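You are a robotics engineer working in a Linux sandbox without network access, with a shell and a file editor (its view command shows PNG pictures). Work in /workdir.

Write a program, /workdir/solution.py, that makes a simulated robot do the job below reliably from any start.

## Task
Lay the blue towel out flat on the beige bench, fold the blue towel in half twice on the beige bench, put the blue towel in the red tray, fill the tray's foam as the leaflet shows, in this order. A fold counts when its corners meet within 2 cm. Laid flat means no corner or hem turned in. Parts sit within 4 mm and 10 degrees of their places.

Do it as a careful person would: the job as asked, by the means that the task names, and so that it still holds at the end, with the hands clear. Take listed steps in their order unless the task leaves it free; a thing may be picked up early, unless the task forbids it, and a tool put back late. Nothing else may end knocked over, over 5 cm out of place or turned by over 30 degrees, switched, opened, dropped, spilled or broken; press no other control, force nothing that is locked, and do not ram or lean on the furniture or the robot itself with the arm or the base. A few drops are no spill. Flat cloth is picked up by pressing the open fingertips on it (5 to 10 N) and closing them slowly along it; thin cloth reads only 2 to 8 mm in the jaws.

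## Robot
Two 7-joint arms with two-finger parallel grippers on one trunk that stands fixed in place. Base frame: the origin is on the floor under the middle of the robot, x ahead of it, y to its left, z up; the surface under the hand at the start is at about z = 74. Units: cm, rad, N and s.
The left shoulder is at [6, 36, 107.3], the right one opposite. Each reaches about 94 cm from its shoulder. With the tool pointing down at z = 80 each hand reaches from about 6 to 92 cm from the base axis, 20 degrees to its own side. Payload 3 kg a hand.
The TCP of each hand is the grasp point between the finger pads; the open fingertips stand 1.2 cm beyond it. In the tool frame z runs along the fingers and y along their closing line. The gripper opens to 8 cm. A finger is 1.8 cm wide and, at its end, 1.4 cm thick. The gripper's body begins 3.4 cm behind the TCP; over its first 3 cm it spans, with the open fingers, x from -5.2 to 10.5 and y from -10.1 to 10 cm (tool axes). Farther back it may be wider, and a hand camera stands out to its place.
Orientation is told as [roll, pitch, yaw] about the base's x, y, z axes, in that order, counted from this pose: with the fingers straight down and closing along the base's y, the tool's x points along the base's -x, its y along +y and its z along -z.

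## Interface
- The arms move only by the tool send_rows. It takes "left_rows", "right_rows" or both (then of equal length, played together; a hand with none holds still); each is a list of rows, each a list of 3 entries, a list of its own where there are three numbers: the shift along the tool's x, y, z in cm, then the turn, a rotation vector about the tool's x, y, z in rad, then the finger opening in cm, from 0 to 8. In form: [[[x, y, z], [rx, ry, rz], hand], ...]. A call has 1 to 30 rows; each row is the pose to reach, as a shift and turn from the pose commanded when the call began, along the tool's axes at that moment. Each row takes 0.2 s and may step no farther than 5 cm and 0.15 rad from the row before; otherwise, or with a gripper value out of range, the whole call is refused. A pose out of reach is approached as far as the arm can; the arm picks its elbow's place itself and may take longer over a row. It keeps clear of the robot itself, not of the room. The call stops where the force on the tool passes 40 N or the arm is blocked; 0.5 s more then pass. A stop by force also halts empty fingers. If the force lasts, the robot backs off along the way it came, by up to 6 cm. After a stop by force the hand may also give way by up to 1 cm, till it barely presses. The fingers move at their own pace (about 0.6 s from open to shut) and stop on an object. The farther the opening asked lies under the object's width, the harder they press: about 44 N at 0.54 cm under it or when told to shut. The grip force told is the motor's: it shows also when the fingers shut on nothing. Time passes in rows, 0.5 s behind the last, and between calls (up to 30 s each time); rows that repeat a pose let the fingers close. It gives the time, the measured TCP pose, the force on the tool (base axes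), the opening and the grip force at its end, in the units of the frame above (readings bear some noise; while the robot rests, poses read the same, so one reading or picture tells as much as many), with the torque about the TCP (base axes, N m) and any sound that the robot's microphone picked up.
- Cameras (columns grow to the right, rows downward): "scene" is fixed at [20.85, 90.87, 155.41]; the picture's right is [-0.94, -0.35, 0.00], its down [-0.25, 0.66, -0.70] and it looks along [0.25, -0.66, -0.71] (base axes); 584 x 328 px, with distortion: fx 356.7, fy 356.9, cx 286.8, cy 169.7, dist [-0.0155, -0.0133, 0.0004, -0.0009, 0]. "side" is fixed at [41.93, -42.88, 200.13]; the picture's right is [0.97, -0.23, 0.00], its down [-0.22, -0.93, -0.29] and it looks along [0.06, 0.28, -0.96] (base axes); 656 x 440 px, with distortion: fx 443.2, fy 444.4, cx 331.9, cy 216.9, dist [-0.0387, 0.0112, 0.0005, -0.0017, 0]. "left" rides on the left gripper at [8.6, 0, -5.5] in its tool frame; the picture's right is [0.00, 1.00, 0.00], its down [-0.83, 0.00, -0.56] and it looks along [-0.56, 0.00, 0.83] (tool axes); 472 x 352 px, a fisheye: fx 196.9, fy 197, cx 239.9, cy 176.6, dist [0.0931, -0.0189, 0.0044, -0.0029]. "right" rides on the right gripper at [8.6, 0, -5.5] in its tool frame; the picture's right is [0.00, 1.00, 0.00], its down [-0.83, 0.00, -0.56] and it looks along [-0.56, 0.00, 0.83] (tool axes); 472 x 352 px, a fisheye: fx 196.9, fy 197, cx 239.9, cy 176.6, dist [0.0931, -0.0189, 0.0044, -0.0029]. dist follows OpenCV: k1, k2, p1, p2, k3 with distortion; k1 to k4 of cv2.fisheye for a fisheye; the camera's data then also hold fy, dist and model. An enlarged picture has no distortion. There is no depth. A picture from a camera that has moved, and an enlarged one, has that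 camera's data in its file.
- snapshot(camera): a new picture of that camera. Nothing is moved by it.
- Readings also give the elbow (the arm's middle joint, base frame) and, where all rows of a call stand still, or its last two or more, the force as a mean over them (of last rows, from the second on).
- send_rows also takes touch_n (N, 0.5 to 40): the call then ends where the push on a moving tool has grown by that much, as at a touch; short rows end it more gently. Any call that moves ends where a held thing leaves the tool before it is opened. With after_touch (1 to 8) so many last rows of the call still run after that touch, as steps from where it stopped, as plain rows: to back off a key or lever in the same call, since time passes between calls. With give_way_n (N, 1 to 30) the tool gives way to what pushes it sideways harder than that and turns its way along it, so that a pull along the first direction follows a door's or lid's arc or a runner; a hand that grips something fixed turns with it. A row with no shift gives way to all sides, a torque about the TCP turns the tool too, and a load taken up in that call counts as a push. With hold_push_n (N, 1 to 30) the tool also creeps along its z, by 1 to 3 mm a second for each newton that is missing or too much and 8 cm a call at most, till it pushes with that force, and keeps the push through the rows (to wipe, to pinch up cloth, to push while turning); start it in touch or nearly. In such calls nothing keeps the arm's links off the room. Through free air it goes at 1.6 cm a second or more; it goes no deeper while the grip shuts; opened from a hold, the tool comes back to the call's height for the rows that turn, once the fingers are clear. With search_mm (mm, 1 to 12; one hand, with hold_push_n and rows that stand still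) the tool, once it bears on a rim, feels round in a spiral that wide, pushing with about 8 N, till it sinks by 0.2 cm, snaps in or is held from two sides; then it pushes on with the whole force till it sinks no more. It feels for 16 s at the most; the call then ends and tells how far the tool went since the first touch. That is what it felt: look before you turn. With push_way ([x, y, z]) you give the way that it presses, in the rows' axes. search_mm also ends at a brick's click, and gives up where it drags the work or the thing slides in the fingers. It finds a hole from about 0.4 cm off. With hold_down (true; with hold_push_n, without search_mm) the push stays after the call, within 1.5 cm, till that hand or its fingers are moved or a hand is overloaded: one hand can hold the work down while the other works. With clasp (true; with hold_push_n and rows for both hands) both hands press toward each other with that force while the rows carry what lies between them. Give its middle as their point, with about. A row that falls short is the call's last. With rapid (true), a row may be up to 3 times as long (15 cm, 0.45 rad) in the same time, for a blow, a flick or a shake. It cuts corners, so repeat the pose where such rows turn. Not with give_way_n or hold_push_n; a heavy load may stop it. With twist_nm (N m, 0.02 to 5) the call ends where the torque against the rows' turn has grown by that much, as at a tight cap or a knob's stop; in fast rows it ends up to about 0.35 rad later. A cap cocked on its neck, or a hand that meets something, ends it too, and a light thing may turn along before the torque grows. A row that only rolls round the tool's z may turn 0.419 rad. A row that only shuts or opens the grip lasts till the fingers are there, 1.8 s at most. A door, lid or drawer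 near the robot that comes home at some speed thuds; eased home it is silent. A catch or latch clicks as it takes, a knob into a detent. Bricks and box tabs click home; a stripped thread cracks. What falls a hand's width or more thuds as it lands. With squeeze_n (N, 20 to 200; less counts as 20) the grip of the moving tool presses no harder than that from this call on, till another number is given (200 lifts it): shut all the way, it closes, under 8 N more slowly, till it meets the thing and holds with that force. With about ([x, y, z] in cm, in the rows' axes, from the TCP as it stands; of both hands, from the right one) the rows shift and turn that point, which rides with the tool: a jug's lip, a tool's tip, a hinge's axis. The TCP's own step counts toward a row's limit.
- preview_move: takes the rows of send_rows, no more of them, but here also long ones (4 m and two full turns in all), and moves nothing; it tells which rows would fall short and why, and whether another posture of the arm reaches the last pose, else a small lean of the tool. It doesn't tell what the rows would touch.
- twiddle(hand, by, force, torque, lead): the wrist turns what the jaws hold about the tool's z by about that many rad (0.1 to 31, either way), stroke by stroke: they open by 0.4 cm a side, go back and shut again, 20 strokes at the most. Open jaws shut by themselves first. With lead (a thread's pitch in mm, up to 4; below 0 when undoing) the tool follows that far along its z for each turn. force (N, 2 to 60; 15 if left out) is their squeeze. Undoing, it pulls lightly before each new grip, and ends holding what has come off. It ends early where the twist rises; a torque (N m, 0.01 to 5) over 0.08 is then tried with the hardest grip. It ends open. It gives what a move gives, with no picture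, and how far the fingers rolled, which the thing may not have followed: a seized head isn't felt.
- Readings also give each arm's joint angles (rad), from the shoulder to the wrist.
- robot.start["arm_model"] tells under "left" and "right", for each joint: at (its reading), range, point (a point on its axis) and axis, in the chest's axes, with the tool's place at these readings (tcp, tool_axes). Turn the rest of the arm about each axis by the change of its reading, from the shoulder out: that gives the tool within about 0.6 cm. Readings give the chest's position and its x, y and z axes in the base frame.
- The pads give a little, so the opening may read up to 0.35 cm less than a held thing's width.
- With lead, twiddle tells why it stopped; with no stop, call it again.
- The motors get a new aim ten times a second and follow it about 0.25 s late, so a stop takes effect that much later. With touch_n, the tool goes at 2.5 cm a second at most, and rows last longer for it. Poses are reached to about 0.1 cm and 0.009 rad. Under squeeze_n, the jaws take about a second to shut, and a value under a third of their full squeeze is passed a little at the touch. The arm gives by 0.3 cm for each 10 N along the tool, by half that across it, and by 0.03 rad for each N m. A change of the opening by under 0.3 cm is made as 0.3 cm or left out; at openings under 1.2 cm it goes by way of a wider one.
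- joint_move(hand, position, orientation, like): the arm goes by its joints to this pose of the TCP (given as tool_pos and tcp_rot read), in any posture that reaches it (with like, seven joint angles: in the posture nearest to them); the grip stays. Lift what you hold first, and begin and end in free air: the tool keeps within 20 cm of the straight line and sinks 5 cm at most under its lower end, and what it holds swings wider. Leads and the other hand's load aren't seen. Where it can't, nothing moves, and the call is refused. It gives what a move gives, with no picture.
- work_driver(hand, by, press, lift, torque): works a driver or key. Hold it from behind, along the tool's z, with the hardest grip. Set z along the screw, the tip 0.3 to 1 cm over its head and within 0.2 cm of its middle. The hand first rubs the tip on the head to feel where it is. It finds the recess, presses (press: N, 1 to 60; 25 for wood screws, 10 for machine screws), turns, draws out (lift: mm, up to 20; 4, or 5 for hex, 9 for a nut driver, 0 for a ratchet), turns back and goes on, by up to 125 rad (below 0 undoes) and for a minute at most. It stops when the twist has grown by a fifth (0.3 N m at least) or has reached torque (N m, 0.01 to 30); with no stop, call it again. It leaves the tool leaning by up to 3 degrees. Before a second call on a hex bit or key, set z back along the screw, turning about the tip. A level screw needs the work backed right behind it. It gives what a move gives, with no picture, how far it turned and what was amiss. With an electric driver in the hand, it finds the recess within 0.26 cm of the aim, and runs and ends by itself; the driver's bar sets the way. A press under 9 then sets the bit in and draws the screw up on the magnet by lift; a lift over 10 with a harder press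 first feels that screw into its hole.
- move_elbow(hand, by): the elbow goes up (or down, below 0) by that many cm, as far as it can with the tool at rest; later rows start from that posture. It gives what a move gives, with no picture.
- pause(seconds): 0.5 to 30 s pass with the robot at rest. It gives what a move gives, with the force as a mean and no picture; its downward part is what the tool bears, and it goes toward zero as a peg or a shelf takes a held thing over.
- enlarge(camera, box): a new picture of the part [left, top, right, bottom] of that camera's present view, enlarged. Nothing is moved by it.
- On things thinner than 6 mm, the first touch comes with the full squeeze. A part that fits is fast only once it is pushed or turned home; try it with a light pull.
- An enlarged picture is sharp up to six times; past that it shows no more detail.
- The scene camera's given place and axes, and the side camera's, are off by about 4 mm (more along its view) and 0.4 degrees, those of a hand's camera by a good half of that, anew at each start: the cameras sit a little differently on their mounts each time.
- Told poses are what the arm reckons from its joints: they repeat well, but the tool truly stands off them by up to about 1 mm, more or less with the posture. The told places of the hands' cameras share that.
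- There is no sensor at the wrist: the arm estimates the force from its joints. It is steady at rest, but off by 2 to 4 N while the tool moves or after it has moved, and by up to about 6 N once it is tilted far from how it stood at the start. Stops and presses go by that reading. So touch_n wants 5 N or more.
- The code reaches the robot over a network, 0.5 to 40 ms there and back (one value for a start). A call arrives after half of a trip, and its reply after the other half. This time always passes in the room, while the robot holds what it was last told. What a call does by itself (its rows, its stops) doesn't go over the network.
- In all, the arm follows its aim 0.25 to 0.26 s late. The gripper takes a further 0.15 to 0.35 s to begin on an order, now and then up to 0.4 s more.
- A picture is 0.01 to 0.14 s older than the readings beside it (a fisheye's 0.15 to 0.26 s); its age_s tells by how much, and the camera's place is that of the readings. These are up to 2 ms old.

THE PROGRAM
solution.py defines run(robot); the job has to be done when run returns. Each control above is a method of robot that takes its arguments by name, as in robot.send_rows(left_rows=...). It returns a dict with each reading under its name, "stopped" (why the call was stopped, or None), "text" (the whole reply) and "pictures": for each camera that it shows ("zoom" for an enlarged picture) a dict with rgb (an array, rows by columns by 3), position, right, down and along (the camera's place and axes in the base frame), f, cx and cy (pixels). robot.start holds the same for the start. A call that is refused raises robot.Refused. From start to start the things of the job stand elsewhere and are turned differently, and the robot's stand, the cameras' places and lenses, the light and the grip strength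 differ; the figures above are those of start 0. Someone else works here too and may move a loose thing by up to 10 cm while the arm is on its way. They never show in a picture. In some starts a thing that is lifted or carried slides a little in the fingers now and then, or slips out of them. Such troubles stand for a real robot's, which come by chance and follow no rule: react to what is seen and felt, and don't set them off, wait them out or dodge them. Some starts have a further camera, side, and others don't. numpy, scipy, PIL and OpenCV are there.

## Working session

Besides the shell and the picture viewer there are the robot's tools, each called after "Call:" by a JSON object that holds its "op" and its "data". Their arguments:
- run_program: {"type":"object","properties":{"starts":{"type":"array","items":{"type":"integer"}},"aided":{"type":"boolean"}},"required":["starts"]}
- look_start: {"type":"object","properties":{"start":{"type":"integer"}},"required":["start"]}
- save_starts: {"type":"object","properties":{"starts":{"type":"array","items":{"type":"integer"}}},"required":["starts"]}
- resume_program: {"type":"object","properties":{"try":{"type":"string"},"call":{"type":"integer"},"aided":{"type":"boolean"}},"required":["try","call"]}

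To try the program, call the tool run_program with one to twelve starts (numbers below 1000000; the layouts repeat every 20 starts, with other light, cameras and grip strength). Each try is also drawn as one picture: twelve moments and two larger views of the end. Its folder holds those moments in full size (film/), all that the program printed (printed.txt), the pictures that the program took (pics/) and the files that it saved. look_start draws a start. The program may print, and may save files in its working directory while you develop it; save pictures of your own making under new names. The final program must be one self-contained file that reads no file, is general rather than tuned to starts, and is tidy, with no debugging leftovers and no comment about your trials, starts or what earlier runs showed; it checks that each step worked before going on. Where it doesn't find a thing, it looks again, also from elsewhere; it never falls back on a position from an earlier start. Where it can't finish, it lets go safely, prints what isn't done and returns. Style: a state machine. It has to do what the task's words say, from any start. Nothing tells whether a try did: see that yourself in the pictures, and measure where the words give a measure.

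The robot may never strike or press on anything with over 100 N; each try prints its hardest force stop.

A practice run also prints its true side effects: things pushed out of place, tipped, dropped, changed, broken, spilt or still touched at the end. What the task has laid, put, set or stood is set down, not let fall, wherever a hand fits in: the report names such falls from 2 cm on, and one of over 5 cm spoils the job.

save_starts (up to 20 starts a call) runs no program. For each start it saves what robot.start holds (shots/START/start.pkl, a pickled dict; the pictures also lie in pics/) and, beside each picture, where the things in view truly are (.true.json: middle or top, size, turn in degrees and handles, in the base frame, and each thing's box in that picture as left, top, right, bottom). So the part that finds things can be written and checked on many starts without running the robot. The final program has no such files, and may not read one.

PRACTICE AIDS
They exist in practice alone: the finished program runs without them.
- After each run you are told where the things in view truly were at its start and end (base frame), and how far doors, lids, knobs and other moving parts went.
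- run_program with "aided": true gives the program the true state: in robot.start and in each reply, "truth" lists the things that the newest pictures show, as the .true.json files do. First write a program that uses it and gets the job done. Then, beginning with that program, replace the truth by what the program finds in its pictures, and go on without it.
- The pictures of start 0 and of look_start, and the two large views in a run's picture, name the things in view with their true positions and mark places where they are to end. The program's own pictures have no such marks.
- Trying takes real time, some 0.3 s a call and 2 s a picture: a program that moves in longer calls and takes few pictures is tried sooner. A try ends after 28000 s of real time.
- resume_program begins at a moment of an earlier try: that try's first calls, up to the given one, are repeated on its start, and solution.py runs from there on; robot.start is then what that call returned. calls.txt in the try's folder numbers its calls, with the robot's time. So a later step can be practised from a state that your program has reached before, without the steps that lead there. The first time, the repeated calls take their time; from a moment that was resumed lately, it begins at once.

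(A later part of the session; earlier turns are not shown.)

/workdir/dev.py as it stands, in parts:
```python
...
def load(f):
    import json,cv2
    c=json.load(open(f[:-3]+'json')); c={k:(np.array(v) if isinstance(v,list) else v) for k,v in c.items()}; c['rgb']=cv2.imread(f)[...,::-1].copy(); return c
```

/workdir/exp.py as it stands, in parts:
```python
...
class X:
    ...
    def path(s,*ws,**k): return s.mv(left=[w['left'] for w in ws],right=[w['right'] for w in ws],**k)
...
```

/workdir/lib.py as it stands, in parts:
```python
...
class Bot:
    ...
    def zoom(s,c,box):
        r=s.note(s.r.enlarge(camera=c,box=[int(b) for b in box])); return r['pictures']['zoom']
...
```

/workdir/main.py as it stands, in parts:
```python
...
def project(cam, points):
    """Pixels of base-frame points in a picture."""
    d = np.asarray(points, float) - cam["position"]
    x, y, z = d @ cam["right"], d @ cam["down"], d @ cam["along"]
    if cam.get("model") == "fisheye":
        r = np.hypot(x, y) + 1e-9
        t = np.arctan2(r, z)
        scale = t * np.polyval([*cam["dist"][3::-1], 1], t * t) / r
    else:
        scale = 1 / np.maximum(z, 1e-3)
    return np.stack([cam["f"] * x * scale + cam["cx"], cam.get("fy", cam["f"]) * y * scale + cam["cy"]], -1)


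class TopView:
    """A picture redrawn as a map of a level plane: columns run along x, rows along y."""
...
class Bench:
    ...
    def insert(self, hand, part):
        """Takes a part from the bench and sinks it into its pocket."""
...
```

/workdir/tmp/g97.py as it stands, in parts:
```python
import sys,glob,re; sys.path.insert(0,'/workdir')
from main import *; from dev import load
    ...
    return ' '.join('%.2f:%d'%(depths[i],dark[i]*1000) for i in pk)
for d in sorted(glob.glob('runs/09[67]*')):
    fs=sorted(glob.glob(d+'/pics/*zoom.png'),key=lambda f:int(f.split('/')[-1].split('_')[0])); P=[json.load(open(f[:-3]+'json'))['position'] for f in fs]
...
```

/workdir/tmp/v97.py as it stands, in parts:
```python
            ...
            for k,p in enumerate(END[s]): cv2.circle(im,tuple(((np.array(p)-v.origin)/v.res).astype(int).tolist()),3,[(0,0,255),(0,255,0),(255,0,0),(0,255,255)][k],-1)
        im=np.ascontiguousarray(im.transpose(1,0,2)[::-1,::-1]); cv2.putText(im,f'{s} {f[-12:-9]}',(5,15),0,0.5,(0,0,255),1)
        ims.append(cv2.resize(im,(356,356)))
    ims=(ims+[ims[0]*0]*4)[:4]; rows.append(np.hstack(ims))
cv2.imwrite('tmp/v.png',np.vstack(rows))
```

Call:
{"op": "run_program", "data": {"starts": [360,362,366,369,372,376]}}

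```text
start 360: the program ran to its end; ended at 531 s after 264 calls; force stops 0; side effects: shift towel is still touched; picture: runs/098_start360/film.png
truly, at the start (base frame, cm): blue towel middle [50.6, -1.5, 76.1], its own corners [[53.5, 1.0, 74.1], [61.7, -4.2, 75.8], [54.1, -10.4, 74.1], [37.4, 3.6, 74.1]], 30% lying open; beige bench top [59.7, -2.0, 74.0], turned -90.0 degrees; red tray top [63.0, -34.0, 74.4], turned -90.0 degrees; grease tin middle [38.4, 24.1, 75.8], turned -108.0 degrees; oil bottle middle [51.5, 32.7, 78.3], turned -66.0 degrees; threadlock bottle middle [56.8, 30.6, 77.5], turned -89.0 degrees; bit case middle [62.4, 14.6, 76.1], turned -94.0 degrees; earplug case middle [52.4, 23.7, 76.0], turned 13.0 degrees; air coupling middle [46.4, 45.1, 76.1], turned 60.0 degrees; red tray middle [56.5, -34.0, 75.5], turned -90.0 degrees; leaflet middle [76.2, 33.4, 88.3], turned -91.0 degrees
truly, at the end (base frame, cm): blue towel middle [47.1, -11.3, 74.8], its own corners [[63.2, -4.0, 74.5], [45.2, -24.7, 75.6], [58.7, -18.6, 75.0], [42.6, 6.1, 74.1]], 48% lying open; beige bench top [59.7, -2.0, 74.0], turned -90.0 degrees; red tray top [63.2, -41.5, 74.4], turned -91.0 degrees; grease tin middle [38.4, 24.1, 75.8], turned -108.0 degrees; oil bottle middle [51.5, 32.7, 78.3], turned -66.0 degrees; threadlock bottle middle [56.8, 30.6, 77.5], turned -89.0 degrees; bit case middle [60.3, 43.2, 76.1], turned 0.0 degrees; earplug case middle [52.4, 23.7, 76.0], turned 13.0 degrees; air coupling middle [46.4, 45.1, 76.1], turned 60.0 degrees; red tray middle [56.7, -41.4, 75.5], turned -91.0 degrees
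 16.6] at [26.2 -2.6] area 273 gap 1.1 groove 0.7 False
52:49 State: shake_out
  tip right [ 30.5 -10.1   1.1   2.1  -0.   -0. ]
   !! stopped in row 12 (right hand): the force on the tool changed by as much as was asked; the commanded pose now lies on the row's line, as far along as the tool got
  press [(0.23, 7)] lifted [0.23]
54:12 State: assess
  look 0 [27.5 10.5] at [23.7  6.1] area 335 gap 8.5 groove 1.1 False
54:19 State: spread
  hem 2.2 [array([20. ,  8.1,  1.1, -1.7,  0. , -0. ]), array([  9.5, -15.9,   1.1,   1.3,  -0. ,   0. ])]
  press [(0.6, 12), (0.22, 8)] lifted [0.42, 0.15]
  span 30.0 [2 3 2 1 0 2 2 7]
   !! stopped in row 3 (right hand): the held thing left the tool; the commanded pose is now the measured one
Setback in 'spread': a move was cut short
58:38 State: make_room
58:46 State: assess
  look 0 [14.2 21.1] at [13.9 11.8] area 298 gap 3.5 groove 3.7 False
58:59 State: spread
  hem 1.8 [array([ 6.3, 17.3,  1.1, -1.6,  0. , -0. ]), array([24. ,  6.7,  1.1,  2.3, -0. , -0. ])]
  press [(0.36, 11), (0.29, 6)] lifted [0.34, 0.49]
  span 22.5 [ 3 14]
02:06 State: assess
  look 0 [16.7 22.8] at [12.4  1.7] area 423 gap 2.1 groove 10.8 False
02:18 State: spread
  hem 2.7 [array([24.4, -3.1,  1.1, -2.7,  0. , -0. ]), array([  5.8, -10.7,   1.1,   1.8,  -0. ,  -0. ])]
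  press [(0.28, 7), (0.43, 10)]   !! stopped in row 4 (right hand): the held thing left the tool; the commanded pose is now the measured one
 lifted [0.27, 0.0]
  press [(0.51, 15)] lifted [0.3]
  span 22.5 [ 1 15]
06:07 State: assess
  look 0 [25.4 16.1] at [17.  -2.2] area 441 gap 4.4 groove 6.4 False
06:22 State: shake_out
  tip right [28.  -8.6  1.1  2.6 -0.  -0. ]
  press [(0.24, 5)] lifted [0.27]
08:21 State: assess
  look 0 [11.1 27.4] at [15.9 -1. ] area 317 gap 3.5 groove 10.1 False
08:30 State: spread
  hem 3.0 [array([17.6, 12.2,  1.1, -1.9,  0. , -0. ]), array([  9.1, -15.7,   1.1,   1.7,  -0. ,  -0. ])]
  press [(0.38, 11), (0.33, 10)] lifted [0.3, 0.3]
  span 30.0 [ 1 -1  4  3  2  3  1  1]
  far left 39  far right 46
11:38 State: assess
  look 0 [18.3 25.5] at [13.4  0.2] area 498 gap 4.7 groove 3.1 False
11:49 State: spread
  hem 2.7 [array([ 4.8, 15. ,  1.1, -1.4,  0. ,  0. ]), array([  6.2, -14.3,   1.1,   2. ,  -0. ,  -0. ])]
  press [(0.35, 10), (0.27, 9)]   !! stopped in row 3 (left hand): the held thing left the tool; the commanded pose is now the measured one
 lifted [0.3, 0.34]
  span 30.0 [1 1 1 3 3 4 1 2]
  far left 46  far right 66
15:25 OUT OF TIME

start 362: the program ran to its end; ended at 537 s after 271 calls; force stops 0; side effects: none; picture: runs/098_start362/film.png
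truly, at the start (base frame, cm): blue towel middle [59.9, 1.6, 75.9], its own corners [[63.9, 3.6, 74.1], [69.9, -1.8, 76.3], [63.1, -9.8, 74.1], [48.5, 10.2, 74.1]], 33% lying open; beige bench top [64.8, 8.0, 74.0], turned -90.0 degrees; red tray top [68.0, -24.0, 74.4], turned -90.0 degrees; grease tin middle [46.7, 27.1, 75.8], turned 142.0 degrees; oil bottle middle [66.4, 23.7, 78.3], turned 120.0 degrees; threadlock bottle middle [51.2, 35.3, 77.5], turned 131.0 degrees; bit case middle [60.3, 52.2, 76.1], turned 139.0 degrees; earplug case middle [58.2, 38.8, 76.0], turned -3.0 degrees; air coupling middle [59.1, 27.8, 76.1], turned 54.0 degrees; red tray middle [61.5, -24.0, 75.5], turned -90.0 degrees; leaflet middle [81.4, 46.5, 88.3], turned -90.0 degrees
truly, at the end (base frame, cm): blue towel middle [67.7, -22.5, 75.0], its own corners [[60.4, -13.9, 74.9], [60.5, -13.9, 75.1], [61.8, -14.1, 75.3], [60.1, -13.8, 74.5]], 24% lying open; beige bench top [64.8, 8.0, 74.0], turned -90.0 degrees; red tray top [68.3, -23.4, 74.4], turned -91.0 degrees; grease tin middle [48.9, -15.9, 76.2], turned 70.0 degrees; oil bottle middle [48.1, -30.6, 78.7], turned 74.0 degrees; threadlock bottle middle [47.7, -23.3, 77.9], turned 64.0 degrees; bit case middle [54.3, -22.5, 76.5], turned 89.0 degrees; earplug case middle [54.8, -15.0, 76.4], turned -91.0 degrees; air coupling middle [54.2, -30.5, 76.5], turned -110.0 degrees; leaflet middle [81.4, 46.5, 88.3], turned -90.0 degrees; red tray middle [61.8, -23.3, 75.5], turned -91.0 degrees
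 0.4 -0.2  0.7] -2.4    !! stopped in row 10 (left hand): the force on the tool changed by as much as was asked; the commanded pose now lies on the row's line, as far along as the tool got
in [ 0.06 -0.15  1.56] 3.09    !! stopped in row 10 (left hand): it sank and bears again, or is held from two sides; the commanded pose is now the measured one
  search [-0.23 -0.15 -0.2 ] [-0.21  1.65  6.22] 3.09 58:08 State: seat
seat [-0.05 -0.17]
58:09 State: fill
take l gre 0.5 [64.6 61.2 77.4  0.4 -0.   0. ] -0.8    !! stopped in row 14 (left hand): the force on the tool changed by as much as was asked; the commanded pose now lies on the row's line, as far along as the tool got
in [ 0.08 -0.03 -0.06] 4.77 59:07 State: seat
seat [-0.02  0.11]
59:08 State: fill
take l bit 2.1 [60.4 52.2 77.4 -0.7  0.   0. ] -1.6    !! stopped in row 14 (left hand): the force on the tool changed by as much as was asked; the commanded pose now lies on the row's line, as far along as the tool got
in [-0.01 -0.05  0.07] 2.16 59:58 State: seat
seat [0.03 0.05]
59:59 State: fill
  fallen ear [54.68 38.8  74.    0.05] 0.52 False
take l thr 0.6 [51.3 35.3 78.4  0.1 -0.   0. ] -1.1    !! stopped in row 9 (left hand): the force on the tool changed by as much as was asked; the commanded pose now lies on the row's line, as far along as the tool got
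in [-0.03  0.18  1.67] 2.19    !! stopped in row 10 (left hand): it sank and bears again, or is held from two sides; the commanded pose is now the measured one
  search [ 0.02 -0.2  -0.16] [ 1.03 -0.06  6.35] 2.19 01:03 State: seat
seat [-0.08  0.02]
01:04 State: fill
  fallen air [52.07 60.41 74.   -0.78] 0.56 False
take l air 0.9 [53.4 59.1 77.5 -0.7 -0.2 -0.2] -3.7    !! stopped in row 10 (left hand): the force on the tool changed by as much as was asked; the commanded pose now lies on the row's line, as far along as the tool got
in [0.09 0.01 1.65] 2.01    !! stopped in row 10 (left hand): it sank and bears again, or is held from two sides; the commanded pose is now the measured one
  search [-0.17  0.1  -0.13] [1.14 0.87 5.33] 2.01 02:19 State: seat
seat [-0.01 -0.06]
02:21 State: fill
  fallen ear [54.47 38.93 74.   -0.04] 0.50 False
take l ear 0.2 [58.3 38.8 77.4 -0.1  0.   0. ] -1.6    !! stopped in row 13 (left hand): the force on the tool changed by as much as was asked; the commanded pose now lies on the row's line, as far along as the tool got
in [0.01 0.04 0.35] 2.55 03:17 State: seat
seat [ 0.06 -0.03]
03:19 State: tidy
The job is done.

start 366: the program ran to its end; ended at 584 s after 281 calls; force stops 1, the hardest at 40 N; side effects: none; picture: runs/098_start366/film.png
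truly, at the start (base frame, cm): blue towel middle [55.8, 6.6, 75.9], its own corners [[59.2, 8.2, 74.1], [65.6, 2.9, 76.2], [57.3, -6.4, 74.1], [46.0, 15.9, 74.1]], 32% lying open; beige bench top [54.8, 8.0, 74.0], turned -90.0 degrees; red tray top [58.0, -24.0, 74.4], turned -90.0 degrees; grease tin middle [47.3, 26.9, 75.8], turned 140.0 degrees; oil bottle middle [38.2, 25.6, 78.3], turned 95.0 degrees; threadlock bottle middle [53.9, 43.4, 77.5], turned -82.0 degrees; bit case middle [53.6, 34.6, 76.1], turned 43.0 degrees; earplug case middle [37.4, 43.6, 76.0], turned 16.0 degrees; air coupling middle [41.2, 18.5, 76.1], turned -177.0 degrees; leaflet middle [68.3, 44.9, 88.3], turned -82.0 degrees; red tray middle [51.5, -24.0, 75.5], turned -90.0 degrees
truly, at the end (base frame, cm): blue towel middle [58.0, -22.9, 75.4], its own corners [[51.3, -13.9, 74.8], [51.8, -13.9, 74.9], [52.8, -14.3, 75.0], [51.3, -14.1, 74.5]], 20% lying open; beige bench top [54.8, 8.0, 74.0], turned -90.0 degrees; red tray top [58.0, -23.6, 74.4], turned -90.0 degrees; grease tin middle [38.5, -16.6, 76.2], turned -175.0 degrees; oil bottle middle [38.1, -31.2, 78.7], turned -45.0 degrees; threadlock bottle middle [37.6, -24.0, 77.9], turned -144.0 degrees; bit case middle [44.0, -23.2, 76.5], turned -90.0 degrees; earplug case middle [44.3, -15.5, 76.4], turned -90.0 degrees; air coupling middle [44.1, -31.2, 76.5], turned 110.0 degrees; leaflet middle [68.3, 44.9, 88.3], turned -82.0 degrees; red tray middle [51.5, -23.6, 75.5], turned -90.0 degrees
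s much as was asked; the commanded pose now lies on the row's line, as far along as the tool got
in [-0.07 -0.02 -0.04] 3.12 59:56 State: seat
seat [-0.09 -0.07]
59:58 State: fill
take l gre 0.5 [34.2 60.7 77.4  0.8 -0.   0. ] -0.8    !! stopped in row 10 (left hand): the force on the tool changed by as much as was asked; the commanded pose now lies on the row's line, as far along as the tool got
in [-0.1   0.14  1.28] 4.79    !! stopped in row 10 (left hand): it sank and bears again, or is held from two sides; the commanded pose is now the measured one
  search [-0.34  0.23 -0.34] [-2.37  1.53  5.74] 4.79 01:13 State: seat
seat [-0.22 -0.  ]
01:14 State: fill
take l bit 0.9 [53.6 34.6 77.4  0.7 -0.   0. ] -1.6    !! stopped in row 9 (left hand): the force on the tool changed by as much as was asked; the commanded pose now lies on the row's line, as far along as the tool got
in [0.11 0.06 1.63] 2.17    !! stopped in row 10 (left hand): it sank and bears again, or is held from two sides; the commanded pose is now the measured one
  search [-0.2   0.05 -0.16] [-0.69  0.97  5.44] 2.17 02:18 State: seat
seat [-0.2  -0.07]
02:20 State: fill
take l thr 0.6 [53.9 43.3 78.4  0.  -0.   0. ] -1.0    !! stopped in row 14 (left hand): the force on the tool changed by as much as was asked; the commanded pose now lies on the row's line, as far along as the tool got
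in [ 0.01  0.01 -0.07] 2.17 03:14 State: seat
seat [-0.06  0.07]
03:16 State: fill
  fallen air [44.38 37.39 74.   -2.12] 0.56 False
take l air 0.9 [43.4 35.8 77.5 -1.8 -0.3  0.1] -3.7    !! stopped in row 10 (left hand): the force on the tool changed by as much as was asked; the commanded pose now lies on the row's line, as far along as the tool got
in [-0.06  0.04  1.52] 2.01    !! stopped in row 10 (left hand): it sank and bears again, or is held from two sides; the commanded pose is now the measured one
  search [-0.04  0.04 -0.21] [-1.46  1.76  4.92] 2.01 04:17 State: seat
seat [ 0.02 -0.06]
04:19 State: fill
take l ear 0.2 [37.4 43.5 77.5  0.2 -0.1  0.3] -1.6    !! stopped in row 10 (left hand): the force on the tool changed by as much as was asked; the commanded pose now lies on the row's line, as far along as the tool got
in [-0.03  0.09  1.46] 2.56    !! stopped in row 10 (left hand): it sank and bears again, or is held from two sides; the commanded pose is now the measured one
  search [-0.25  0.28 -0.18] [-1.36  2.15  6.01] 2.56 05:49 State: seat
seat [0.05 0.05]
05:51 State: tidy
The job is done.

start 369: the program ran to its end; ended at 556 s after 263 calls; force stops 1, the hardest at 40 N; side effects: none; picture: runs/098_start369/film.png
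truly, at the start (base frame, cm): blue towel middle [56.9, -1.5, 75.9], its own corners [[58.7, 1.9, 74.1], [67.2, -2.4, 74.2], [65.4, -10.9, 74.1], [44.0, 2.2, 74.1]], 34% lying open; beige bench top [59.7, -2.0, 74.0], turned -90.0 degrees; red tray top [63.0, -34.0, 74.4], turned -90.0 degrees; grease tin middle [57.8, 25.6, 75.8], turned -157.0 degrees; oil bottle middle [48.3, 29.6, 78.3], turned -91.0 degrees; threadlock bottle middle [42.2, 29.5, 77.5], turned 86.0 degrees; bit case middle [46.3, 21.5, 76.1], turned 142.0 degrees; earplug case middle [57.9, 42.5, 76.0], turned -165.0 degrees; air coupling middle [57.5, 14.8, 76.1], turned -167.0 degrees; red tray middle [56.5, -34.0, 75.5], turned -90.0 degrees; leaflet middle [76.4, 36.5, 88.3], turned -90.0 degrees
truly, at the end (base frame, cm): blue towel middle [61.2, -9.2, 75.1], its own corners [[53.1, -1.5, 74.8], [53.0, -2.5, 74.7], [52.9, -0.6, 74.5], [53.7, -2.1, 76.1]], 25% lying open; beige bench top [59.7, -2.0, 74.0], turned -90.0 degrees; red tray top [62.9, -9.5, 74.4], turned -91.0 degrees; grease tin middle [57.8, 25.6, 75.8], turned -157.0 degrees; oil bottle middle [42.9, -16.6, 78.7], turned 139.0 degrees; threadlock bottle middle [42.2, 29.5, 77.5], turned 86.0 degrees; bit case middle [46.3, 21.5, 76.1], turned 142.0 degrees; earplug case middle [57.9, 42.5, 76.0], turned -165.0 degrees; air coupling middle [47.4, 42.9, 76.1], turned -131.0 degrees; red tray middle [56.4, -9.4, 75.5], turned -91.0 degrees
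7, -14.6,   1.1,   1.5,  -0. ,   0. ])]
  press [(0.29, 7), (0.29, 7)] lifted [0.82, 0.29]
  span 30.0 [-2 -1 -1 -1 -1 -2 -2  2]
  far left 265  far right 349
56:16 State: assess
  look 0 [25.8 33.1] at [12.3 -1.1] area 854 gap 0.8 groove 0.0 False
56:32 State: draw_out
  press [(0.19, 3), (0.19, 5)] drawn [array([-2.6,  0.7,  4.7]), array([-2.6, -2.4,  4.4])] -13.5
57:19 State: assess
  look 0 [33.4 33.2] at [19.  -0.1] area 1113 gap 0.2 groove 0.0 True
57:32 State: fold_once
  place [7.  2.5 4.6 2. ]
  press [(0.27, 7), (0.28, 6)]   !! stopped in row 4 (right hand): the held thing left the tool; the commanded pose is now the measured one
 lifted [0.23, 0.23]
  span 30.7 [-2 -1  3]
  look 1 [33.2 16.5] at [16.7  2.6] area 547 gap 0.5 groove 0.0 True
01:23 State: fold_twice
  jut 1.59
  press [(0.3, 5), (0.18, 5)]  press [(0.26, 8)]   !! stopped in row 8 (left hand): the held thing left the tool; the commanded pose is now the measured one
 shut [0.25, 0.25] lifted [0.23, 0.25]
   bites {'left': 2.4, 'right': 2.7582483677305136}
  corner [-0.15 -0.57]
  look 2 [17.  16.8] at [24.9 -0.6] area 286 gap 0.3 groove 0.0 True
06:52 State: even_out
  beyond [0.2 0.1] short [0. 0.]
  short 0.0 0.23985340691821197
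  short 0.0 0.10892843366713008
  beyond [0.2 0.1] short [0. 0.]
06:52 State: stow
   tow posture [ 0.73  0.3  -0.13  1.97  0.05  0.87  1.73]
  press [(0.13, 2)]   !! stopped in row 2 (right hand): the force on the tool passed its limit at 40 N (the readings are from after the stop); the commanded pose is now the measured one
 lifted [0.42]
  look 2 [16.3 17.4] at [ 26.1 -30.3] area 284 gap 0.5 groove 0.0 True
  inside -0.8 groove 0.0
10:15 State: settle
  short 0.0 0.23985340691821197
  short 0.0 0.10892843366713008
10:15 State: dock
  fallen air [47.66 40.66 74.    1.66] 0.55 False
gauge [56.6  -9.44 -0.02  0.15  0.1  -0.12 -0.    0.    0.01] 0.028
12:21 State: fill
  fallen oil [57.64 24.79 74.    2.57] 0.62 True
  fallen air [47.41 27.98 74.    1.44] 0.51 False
  fallen air [49.5  44.63 74.   -2.47] 0.51 False
take l oil 1.1 [48.2 29.6 78.3 -0.1  0.1  0.7] -2.4    !! stopped in row 8 (left hand): the force on the tool changed by as much as was asked; the commanded pose now lies on the row's line, as far along as the tool got
in [-0.13  0.08  1.69] 3.11    !! stopped in row 10 (left hand): it sank and bears again, or is held from two sides; the commanded pose is now the measured one
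  search [-0.05 -0.03 -0.06] [ 0.3  -1.07  5.57] 3.11 13:36 OUT OF TIME

start 372: the program ran to its end; ended at 594 s after 312 calls; force stops 1, the hardest at 40 N; side effects: none; picture: runs/098_start372/film.png
truly, at the start (base frame, cm): blue towel middle [63.5, -3.5, 76.1], its own corners [[67.1, -3.1, 74.1], [70.2, -11.8, 75.5], [66.6, -14.6, 74.1], [56.4, 3.5, 74.1]], 29% lying open; beige bench top [64.7, -2.0, 74.0], turned -90.0 degrees; red tray top [68.0, -34.0, 74.4], turned -90.0 degrees; grease tin middle [54.3, 40.2, 75.8], turned 97.0 degrees; oil bottle middle [64.9, 21.9, 78.3], turned -133.0 degrees; threadlock bottle middle [64.4, 31.2, 77.5], turned 169.0 degrees; bit case middle [54.6, 22.9, 76.1], turned -159.0 degrees; earplug case middle [56.0, 15.2, 76.0], turned -138.0 degrees; air coupling middle [63.6, 12.1, 76.1], turned 0.0 degrees; red tray middle [61.5, -34.0, 75.5], turned -90.0 degrees; leaflet middle [81.4, 36.5, 88.3], turned -90.0 degrees
truly, at the end (base frame, cm): blue towel middle [68.0, -33.2, 75.0], its own corners [[61.9, -24.5, 75.5], [61.1, -23.8, 74.5], [61.0, -24.0, 74.7], [61.3, -24.2, 75.6]], 25% lying open; beige bench top [64.7, -2.0, 74.0], turned -90.0 degrees; red tray top [68.2, -34.0, 74.4], turned -91.0 degrees; grease tin middle [48.8, -26.4, 76.2], turned 50.0 degrees; oil bottle middle [48.0, -41.0, 78.7], turned -177.0 degrees; threadlock bottle middle [47.8, -33.9, 77.9], turned 106.0 degrees; bit case middle [54.3, -33.2, 76.5], turned -91.0 degrees; earplug case middle [54.7, -25.8, 76.4], turned 179.0 degrees; air coupling middle [54.1, -41.2, 76.5], turned -114.0 degrees; leaflet middle [81.4, 36.5, 88.3], turned -90.0 degrees; red tray middle [61.7, -33.8, 75.5],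 turned -91.0 degrees
row 7 (left hand): the held thing left the tool; the commanded pose is now the measured one
 shut [0.26, 0.26] lifted [0.2, 0.26]
   bites {'left': 2.4, 'right': 2.5}
  corner [-0.47  0.4 ]
  look 2 [16.7 16.6] at [25. -2.] area 278 gap 0.2 groove 0.0 True
55:02 State: even_out
  beyond [ 0.3 -0. ] short [0. 0.]
  short 0.0 0.25672106550807955
  short 0.0 -0.045974689327811215
  beyond [ 0.3 -0. ] short [0. 0.]
55:02 State: stow
   tow posture [ 0.61  0.4  -0.08  1.82  0.04  0.93  1.64]
  press [(0.13, 4)]   !! stopped in row 2 (right hand): the force on the tool passed its limit at 40 N (the readings are from after the stop); the commanded pose is now the measured one
 lifted [0.4]
  look 2 [16.4 16.1] at [ 27.6 -30. ] area 264 gap 1.1 groove 0.0 True
  inside -0.8 groove 0.0
58:13 State: settle
  short 0.0 0.25672106550807955
  short 0.0 -0.045974689327811215
58:13 State: dock
gauge [61.68 -5.88 -0.02 -0.1   0.33  0.02 -0.    0.    0.  ] 0.022
00:06 State: fill
take l oil 1.1 [64.9 21.8 78.3 -1.6  0.7 -0. ] -2.4    !! stopped in row 14 (left hand): the force on the tool changed by as much as was asked; the commanded pose now lies on the row's line, as far along as the tool got
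in [-0.04  0.08 -0.09] 3.12 00:55 State: seat
seat [-0.04  0.01]
00:56 State: fill
take l gre 0.5 [54.4 40.1 77.4 -0.   0.   0. ] -0.8    !! stopped in row 14 (left hand): the force on the tool changed by as much as was asked; the commanded pose now lies on the row's line, as far along as the tool got
in [ 0.02  0.04 -0.15] 4.75 01:45 State: seat
seat [-0.14  0.1 ]
01:46 State: fill
take l bit 2.1 [54.6 22.8 77.4  0.4 -0.   0. ] -1.6 Setback in 'fill': the bit case is not in the fingers
02:14 State: dock
gauge [61.65 -5.87 -0.01  0.07 -0.    0.03  0.   -0.   -0.  ] 0.026
03:13 State: fill
  fallen air [44.5  25.08 74.   -1.7 ] 0.63 False
take l bit 0.9 [49.2 28.2 77.4 -1.2  0.   0. ] -0.0 in [ 0.16  0.   -0.18] 5.37 04:02 State: seat
seat [ 0.03 -0.13]
04:04 State: fill
take l thr 0.6 [64.5 31.  78.4  0.  -0.   0. ] -1.1 in [ 0.09 -0.   -0.18] 2.19 04:50 State: seat
seat [ 0.02 -0.01]
04:53 State: fill
  fallen air [45.97 23.35 74.   -2.89] 0.55 False
take l air 0.9 [44.2 22.9 77.5 -2.9 -0.1  0.3] -3.7 in [ 0.08  0.02 -0.18] 2.02 05:43 State: seat
seat [ 0.12 -0.06]
05:44 State: fill
  fallen ear [42.32 32.87 74.   -0.  ] 0.51 False
take l ear 0.6 [46.2 32.9 78.2 -0.   0.   0. ] -0.0 in [ 0.12  0.05 -0.23] 2.5 06:33 State: seat
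seat [ 0.04 -0.1 ]
06:35 State: tidy
The job is done.

start 376: the program ran to its end; ended at 538 s after 287 calls; force stops 0; side effects: shift towel is still touched; picture: runs/098_start376/film.png
truly, at the start (base frame, cm): blue towel middle [57.0, 10.0, 75.9], its own corners [[60.0, 12.3, 74.1], [67.2, 6.3, 75.0], [60.8, -2.0, 74.1], [47.1, 18.8, 74.1]], 32% lying open; beige bench top [64.8, 8.0, 74.0], turned -90.0 degrees; red tray top [68.0, -24.0, 74.4], turned -90.0 degrees; grease tin middle [46.9, 22.9, 75.8], turned 83.0 degrees; oil bottle middle [57.6, 44.7, 78.3], turned 31.0 degrees; threadlock bottle middle [65.2, 44.6, 77.5], turned 6.0 degrees; bit case middle [63.1, 33.3, 76.1], turned 27.0 degrees; earplug case middle [49.3, 44.7, 76.0], turned 135.0 degrees; air coupling middle [59.5, 22.2, 76.1], turned -15.0 degrees; red tray middle [61.5, -24.0, 75.5], turned -90.0 degrees; leaflet middle [81.9, 45.1, 88.3], turned -91.0 degrees
truly, at the end (base frame, cm): blue towel middle [53.8, -2.1, 74.9], its own corners [[43.9, -15.3, 76.3], [53.6, -7.2, 74.5], [74.3, 5.1, 74.6], [42.2, 7.2, 74.1]], 54% lying open; beige bench top [64.8, 8.0, 74.0], turned -90.0 degrees; red tray top [68.3, -30.6, 74.4], turned -92.0 degrees; grease tin middle [43.6, 53.3, 75.8], turned -167.0 degrees; oil bottle middle [57.6, 44.7, 78.3], turned 31.0 degrees; threadlock bottle middle [65.2, 44.6, 77.5], turned 6.0 degrees; bit case middle [63.1, 33.3, 76.1], turned 27.0 degrees; earplug case middle [49.3, 44.7, 76.0], turned 135.0 degrees; air coupling middle [49.8, 33.5, 76.1], turned 59.0 degrees; red tray middle [61.8, -30.4, 75.5], turned -92.0 degrees
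 of reach, approached as far as the arm can: row 4 (row 4: the arm would meet the other arm; short by 0.3 cm and 0.017 rad)
   !! left hand out of reach, approached as far as the arm can: row 1 (row 1: the arm would meet the other arm; short by 0.7 cm and 0.052 rad) / right hand out of reach, approached as far as the a
   !! left hand out of reach, approached as far as the arm can: row 1 (row 1: the arm would meet the other arm; short by 1.0 cm and 0.07 rad) / right hand out of reach, approached as far as the ar
   !! left hand out of reach, approached as far as the arm can: row 1 (row 1: the arm would meet the other arm; short by 0.8 cm and 0.052 rad) / right hand out of reach, approached as far as the a
   !! left hand out of reach, approached as far as the arm can: row 1 (row 1: the arm would meet the other arm; short by 0.8 cm and 0.052 rad) / right hand out of reach, approached as far as the a
   !! left hand out of reach, approached as far as the arm can: row 1 (row 1: the arm would meet the other arm; short by 0.8 cm and 0.052 rad) / right hand out of reach, approached as far as the a
   !! left hand out of reach, approached as far as the arm can: row 1 (row 1: the arm would meet the other arm; short by 0.8 cm and 0.052 rad) / right hand out of reach, approached as far as the a
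   !! left hand out of reach, approached as far as the arm can: row 1 (row 1: the arm would meet the other arm; short by 0.8 cm and 0.052 rad) / right hand out of reach, approached as far as the a
   !! left hand out of reach, approached as far as the arm can: row 1 (row 1: the arm would meet the other arm; short by 0.8 cm and 0.052 rad) / right hand out of reach, approached as far as the a
   !! left hand out of reach, approached as far as the arm can: row 1 (row 1: the arm would meet the other arm; short by 0.8 cm and 0.052 rad) / right hand out of reach, approached as far as the a
   !! left hand out of reach, approached as far as the arm can: row 1 (row 1: the arm would meet the other arm; short by 0.8 cm and 0.052 rad) / right hand out of reach, approached as far as the a
Setback in 'spread': a move keeps falling short
09:10 State: make_room
09:21 State: assess
  look 0 [30.3 18.5] at [18.5 -3.8] area 542 gap 3.9 groove 12.3 False
09:31 State: spread
  hem 2.3 [array([28.6,  4.5,  1.1, -1.8,  0. , -0. ]), array([ 4.8,  0.9,  1.1,  1.9, -0. , -0. ])]
  press [(0.36, 8), (0.34, 10)] lifted [0.0, 0.26]
  press [(0.48, 10)] lifted [0.2]
  span 22.5 [ 2 17]
13:27 OUT OF TIME
```

```bash
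cd /workdir; for s in 360 376 362 366; do echo "=== $s"; sed -n '/State: fold_once/,/State: dock/p' runs/098_start$s/printed.txt | sed 's/the force on the tool passed its limit at/F/; s/(the readings are from after the stop)//; s/; the commanded pose is now the measured one//' | grep -v 'fallen\|  short ' | cut -c1-150 | uniq | head -$([ $s = 376 ] && echo 62 || echo 22); done; sed -i 's/runs\/09\[67\]\*/runs\/098*/' tmp/g97.py; python tmp/g97.py
cat > tmp/v98.py <<'EOF'
import sys,glob,json; sys.path.insert(0,'/workdir')
from main import *; from dev import load
ims=[]
for s in (360,376,362,366,369,372):
    fs=[f for f in sorted(glob.glob(f'runs/098_start{s}/pics/*zoom.png')) if abs(json.load(open(f[:-3]+'json'))['position'][2]-105)<1.5 and json.load(open(f[:-3]+'json'))['position'][1]<12]
    for f in fs[:2]:
        cam=load(f); c=cam['position'][:2]+cam['along'][:2]*(cam['position'][2]-74)/-cam['along'][2]
        v=TopView(cam,c,13.5,74.3,0.08); g=v.rgb[...,1:].sum(-1); m=np.median(g[140:200,140:200])
        im=cv2.cvtColor(np.clip((g/m-0.6)/0.7*255,0,255).astype(np.uint8),cv2.COLOR_GRAY2BGR)
        im=np.ascontiguousarray(im.transpose(1,0,2)[::-1,::-1]); cv2.putText(im,f'{s} {f[-12:-9]}',(5,15),0,0.5,(0,0,255),1); ims.append(cv2.resize(im,(330,330)))
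ims=(ims+[ims[0]*0]*12)[:12]; cv2.imwrite('tmp/v.png',np.vstack([np.hstack(ims[i:i+4]) for i in(0,4,8)]))
EOF
python tmp/v98.py
```

```text
=== 360
47:11 State: fold_once
  place [8.1 2.  2.6 2. ]
  press [(0.29, 8), (0.26, 8)] lifted [0.23, 0.27]
  span 31.3 [-2 -1  1  5]
  look 1 [33.6 16.5] at [17.1  0. ] area 555 gap 0.7 groove 0.0 True
49:31 State: fold_twice
  jut 1.29
  press [(0.34, 8), (0.22, 5)]   !! stopped in row 11 (right hand): the held thing left the tool
  press [(0.27, 10)]   !! stopped in row 9 (left hand): the held thing left the tool
 shut [0.23, 0.3] lifted [0.23, 0.27]
   bites {'left': 2.4, 'right': 2.5}
  corner [-0.34  1.02]
  look 2 [16.6 16.6] at [26.2 -2.7] area 275 gap 0.9 groove 0.8 True
52:31 State: even_out
  beyond [2.2 0.2] short [0.   1.15]
Setback in 'even_out': the second fold is not neat
52:36 State: make_room
52:43 State: assess
  look 0 [16.6 16.6] at [26.2 -2.6] area 273 gap 1.1 groove 0.7 False
52:49 State: shake_out
  tip right [ 30.5 -10.1   1.1   2.1  -0.   -0. ]
   !! stopped in row 12 (right hand): the force on the tool changed by as much as was asked; the commanded pose now lies on the row's line, as far alo
=== 376
47:50 State: fold_once
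  place [6.7 6.5 2.6 2. ]
  press [(0.32, 6), (0.26, 8)]   !! stopped in row 3 (left hand): the held thing left the tool
 lifted [0.0, 0.23]
  press [(0.42, 10)] lifted [0.26]
  span 30.9 [0 2 6]
  look 1 [33.6 18.1] at [15.8  0.8] area 605 gap 0.9 groove 0.0 False
Setback in 'fold_once': the first fold is not neat
50:58 State: make_room
51:06 State: assess
  look 0 [33.6 18.1] at [15.7  0.6] area 605 gap 0.8 groove 0.0 False
51:14 State: spread
  hem 3.8 [array([ 4.3, 13. ,  1.1, -0.5,  0. ,  0. ]), array([32.3,  2.5,  1.1,  1.2, -0. ,  0. ])]
  press [(0.34, 9), (0.32, 5)] lifted [0.67, 0.7]
  span 30.0 [0 1 3 3 3 3 4 4]
  far left 0  far right 0
53:32 State: assess
  look 0 [17.3 34.2] at [10.5 -0.8] area 575 gap 3.4 groove 3.0 False
53:37 State: spread
  hem 3.4 [array([ 4.7, 13.9,  1.1, -2.1,  0. , -0. ]), array([  3.8, -16.2,   1.1,   1.5,  -0. ,   0. ])]
  press [(0.38, 10), (0.32, 8)] lifted [0.32, 0.26]
  span 30.0 [ 1  0  0  0  0 -1  1  0]
  far left 0  far right 0
56:08 State: assess
  look 0 [15.9 34.8] at [11.2  0.1] area 542 gap 4.0 groove 4.9 False
56:17 State: shake_out
  tip left [13.9 17.2  1.1 -2.1  0.  -0. ]
   !! stopped in row 12 (left hand): the force on the tool changed by as much as was asked; the commanded pose now lies on the row's line, as far alon
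  press [(0.24, 8)] lifted [0.23]
58:24 State: assess
  look 0 [14.4 31. ] at [18.1 -2.1] area 457 gap 5.5 groove 14.3 False
58:39 State: spread
  hem 1.7 [array([20.8, 16.4,  1.1, -2.5,  0. , -0. ]), array([  9.5, -12. ,   1.1,   1.2,  -0. ,   0. ])]
  press [(0.36, 8), (0.37, 8)] lifted [0.29, 0.17]
  span 30.0 [1 3 0 1 2 2 0 1]
  far left 209  far right 100
01:29 State: assess
  look 0 [17.2 22.9] at [ 5.4 -1.3] area 410 gap 7.2 groove 10.4 False
01:43 State: spread
01:43 State: shake_out
  tip right [17.9  2.7  1.1  1.8 -0.  -0. ]
   !! stopped in row 12 (right hand): the force on the tool changed by as much as was asked; the commanded pose now lies on the row's line, as far alo
  press [(0.27, 6)] lifted [0.2]
04:08 State: assess
  look 0 [13.6 16.4] at [14.2 -8.2] area 270 gap 4.8 groove 10.9 False
04:20 State: spread
  hem 2.8 [array([21.5,  3. ,  1.1, -1.6,  0. ,  0. ]), array([  7.3, -11.7,   1.1,   0.8,  -0. ,   0. ])]
  press [(0.4, 6), (0.38, 8)] lifted [0.17, 0.17]
  span 22.5 [ 2 31]
06:56 State: assess
  look 0 [30.1 31.7] at [18.1 -0.6] area 956 gap 4.1 groove 0.0 False
07:09 State: spread
  hem 3.9 [array([32.2, 14.4,  1.4, -1.6,  0.5, -0. ]), array([ 3.2, 12. ,  1.1,  0.2, -0. ,  0. ])]
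  press [(0.25, 7), (0.23, 7)] lifted [0.2, 0.26]
   !! left hand out of reach, approached as far as the arm can: row 4 (row 4: the arm would meet the other arm; short by 0.3 cm and 0.017 rad)
   !! left hand out of reach, approached as far as the arm can: row 1 (row 1: the arm would meet the other arm; short by 0.7 cm and 0.052 rad) / right
   !! left hand out of reach, approached as far as the arm can: row 1 (row 1: the arm would meet the other arm; short by 1.0 cm and 0.07 rad) / right 
   !! left hand out of reach, approached as far as the arm can: row 1 (row 1: the arm would meet the other arm; short by 0.8 cm and 0.052 rad) / right
Setback in 'spread': a move keeps falling short
09:10 State: make_room
09:21 State: assess
  look 0 [30.3 18.5] at [18.5 -3.8] area 542 gap 3.9 groove 12.3 False
=== 362
47:58 State: fold_once
  place [7.4 6.9 2.6 2. ]
  press [(0.29, 8), (0.31, 6)] lifted [0.24, 0.24]
  span 31.0 [-1  0  1  7]
  look 1 [33.3 16.5] at [16.8  0.8] area 551 gap 0.3 groove 0.0 True
50:18 State: fold_twice
  jut 1.51
  press [(0.31, 6), (0.26, 5)]  press [(0.24, 9)]   !! stopped in row 11 (left hand): the held thing left the tool
 shut [0.54, 0.51] lifted [0.18, 0.27]
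   bites {'left': 2.4, 'right': 2.6774331214736926}
  corner [-0.51  0.52]
  look 2 [16.4 16.7] at [24.6 -1.8] area 274 gap 0.3 groove 0.0 True
52:53 State: even_out
  beyond [0.7 0. ] short [0. 0.]
52:53 State: stow
   tow posture [ 0.86  0.58 -0.25  1.55  0.16  1.04  1.68]
  press [(0.27, 4)] lifted [0.3]
  look 2 [16.  16.2] at [ 26.8 -29.8] area 257 gap 1.4 groove 0.0 True
  inside -1.5 groove 0.0
55:16 State: settle
55:16 State: dock
=== 366
48:33 State: fold_once
  place [3.2 4.  2.6 2. ]
  press [(0.28, 7), (0.25, 6)] lifted [0.24, 0.26]
  span 30.9 [1 1 1 5]
  look 1 [33.3 16.6] at [16.7  0.7] area 553 gap 0.2 groove 0.0 True
51:17 State: fold_twice
  jut 1.77
  press [(0.25, 6), (0.16, 5)]   !! stopped in row 13 (right hand): the held thing left the tool
  press [(0.25, 10)]   !! stopped in row 7 (left hand): F 40 N 
   !! stopped in row 2 (left hand): the held thing left the tool
 shut [0.34, 0.32] lifted [0.2, 0.27]
   bites {'left': 2.4, 'right': 2.956585119369263}
  corner [-0.15  0.24]
  look 2 [16.4 16.8] at [24.5 -2.4] area 276 gap 0.3 groove 0.0 True
54:09 State: even_out
  beyond [0.5 0.4] short [0. 0.]
54:09 State: stow
   tow posture [ 0.78  0.32 -0.03  1.94  0.01  0.88  1.87]
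  press [(0.18, 5)] lifted [0.45]
  look 2 [13.5 16. ] at [ 26.9 -29.4] area 221 gap 2.5 groove 0.0 False
  inside -1.0 groove 0.0
57:03 State: settle
098_start360 L 32.5 seen-exp [-0.6 -0.9]
    140 [ 2.1  0.3] 2(L-H) 1.6 W 0.1 | u  | v 0.55:30 1.15:23
098_start362 L 32.4 seen-exp [-0.6 -0.3]
    163 [ 0.6  0. ] 2(L-H) 0.9 W 0.2 | u 0.90:40 | v 0.60:17
    181 tray 2(L-H) 1.3 W -0.2 | u 1.15:22 | v 
098_start366 L 32.3 seen-exp [-0.2 -0.2]
    175 [ 0.4  0.4] 2(L-H) 1.0 W 0.3 | u 0.55:33 | v 0.70:22
    192 tray 2(L-H) -9.2 W -0.2 | u 1.30:21 | v 
098_start369 L 32.1 seen-exp [ 0.1  0.6]
    242 [ 0.2  0.2] 2(L-H) 1.9 W 0.5 | u  | v 0.55:36
    259 tray 2(L-H) 1.3 W 1.3 | u  | v 0.85:98
098_start372 L 32.8 seen-exp [-0.6 -0.3]
    181 [ 0.2 -0. ] 2(L-H) 0.8 W -0.1 | u  | v 
    200 tray 2(L-H) 0.8 W -0.1 | u 0.75:14 | v 
```

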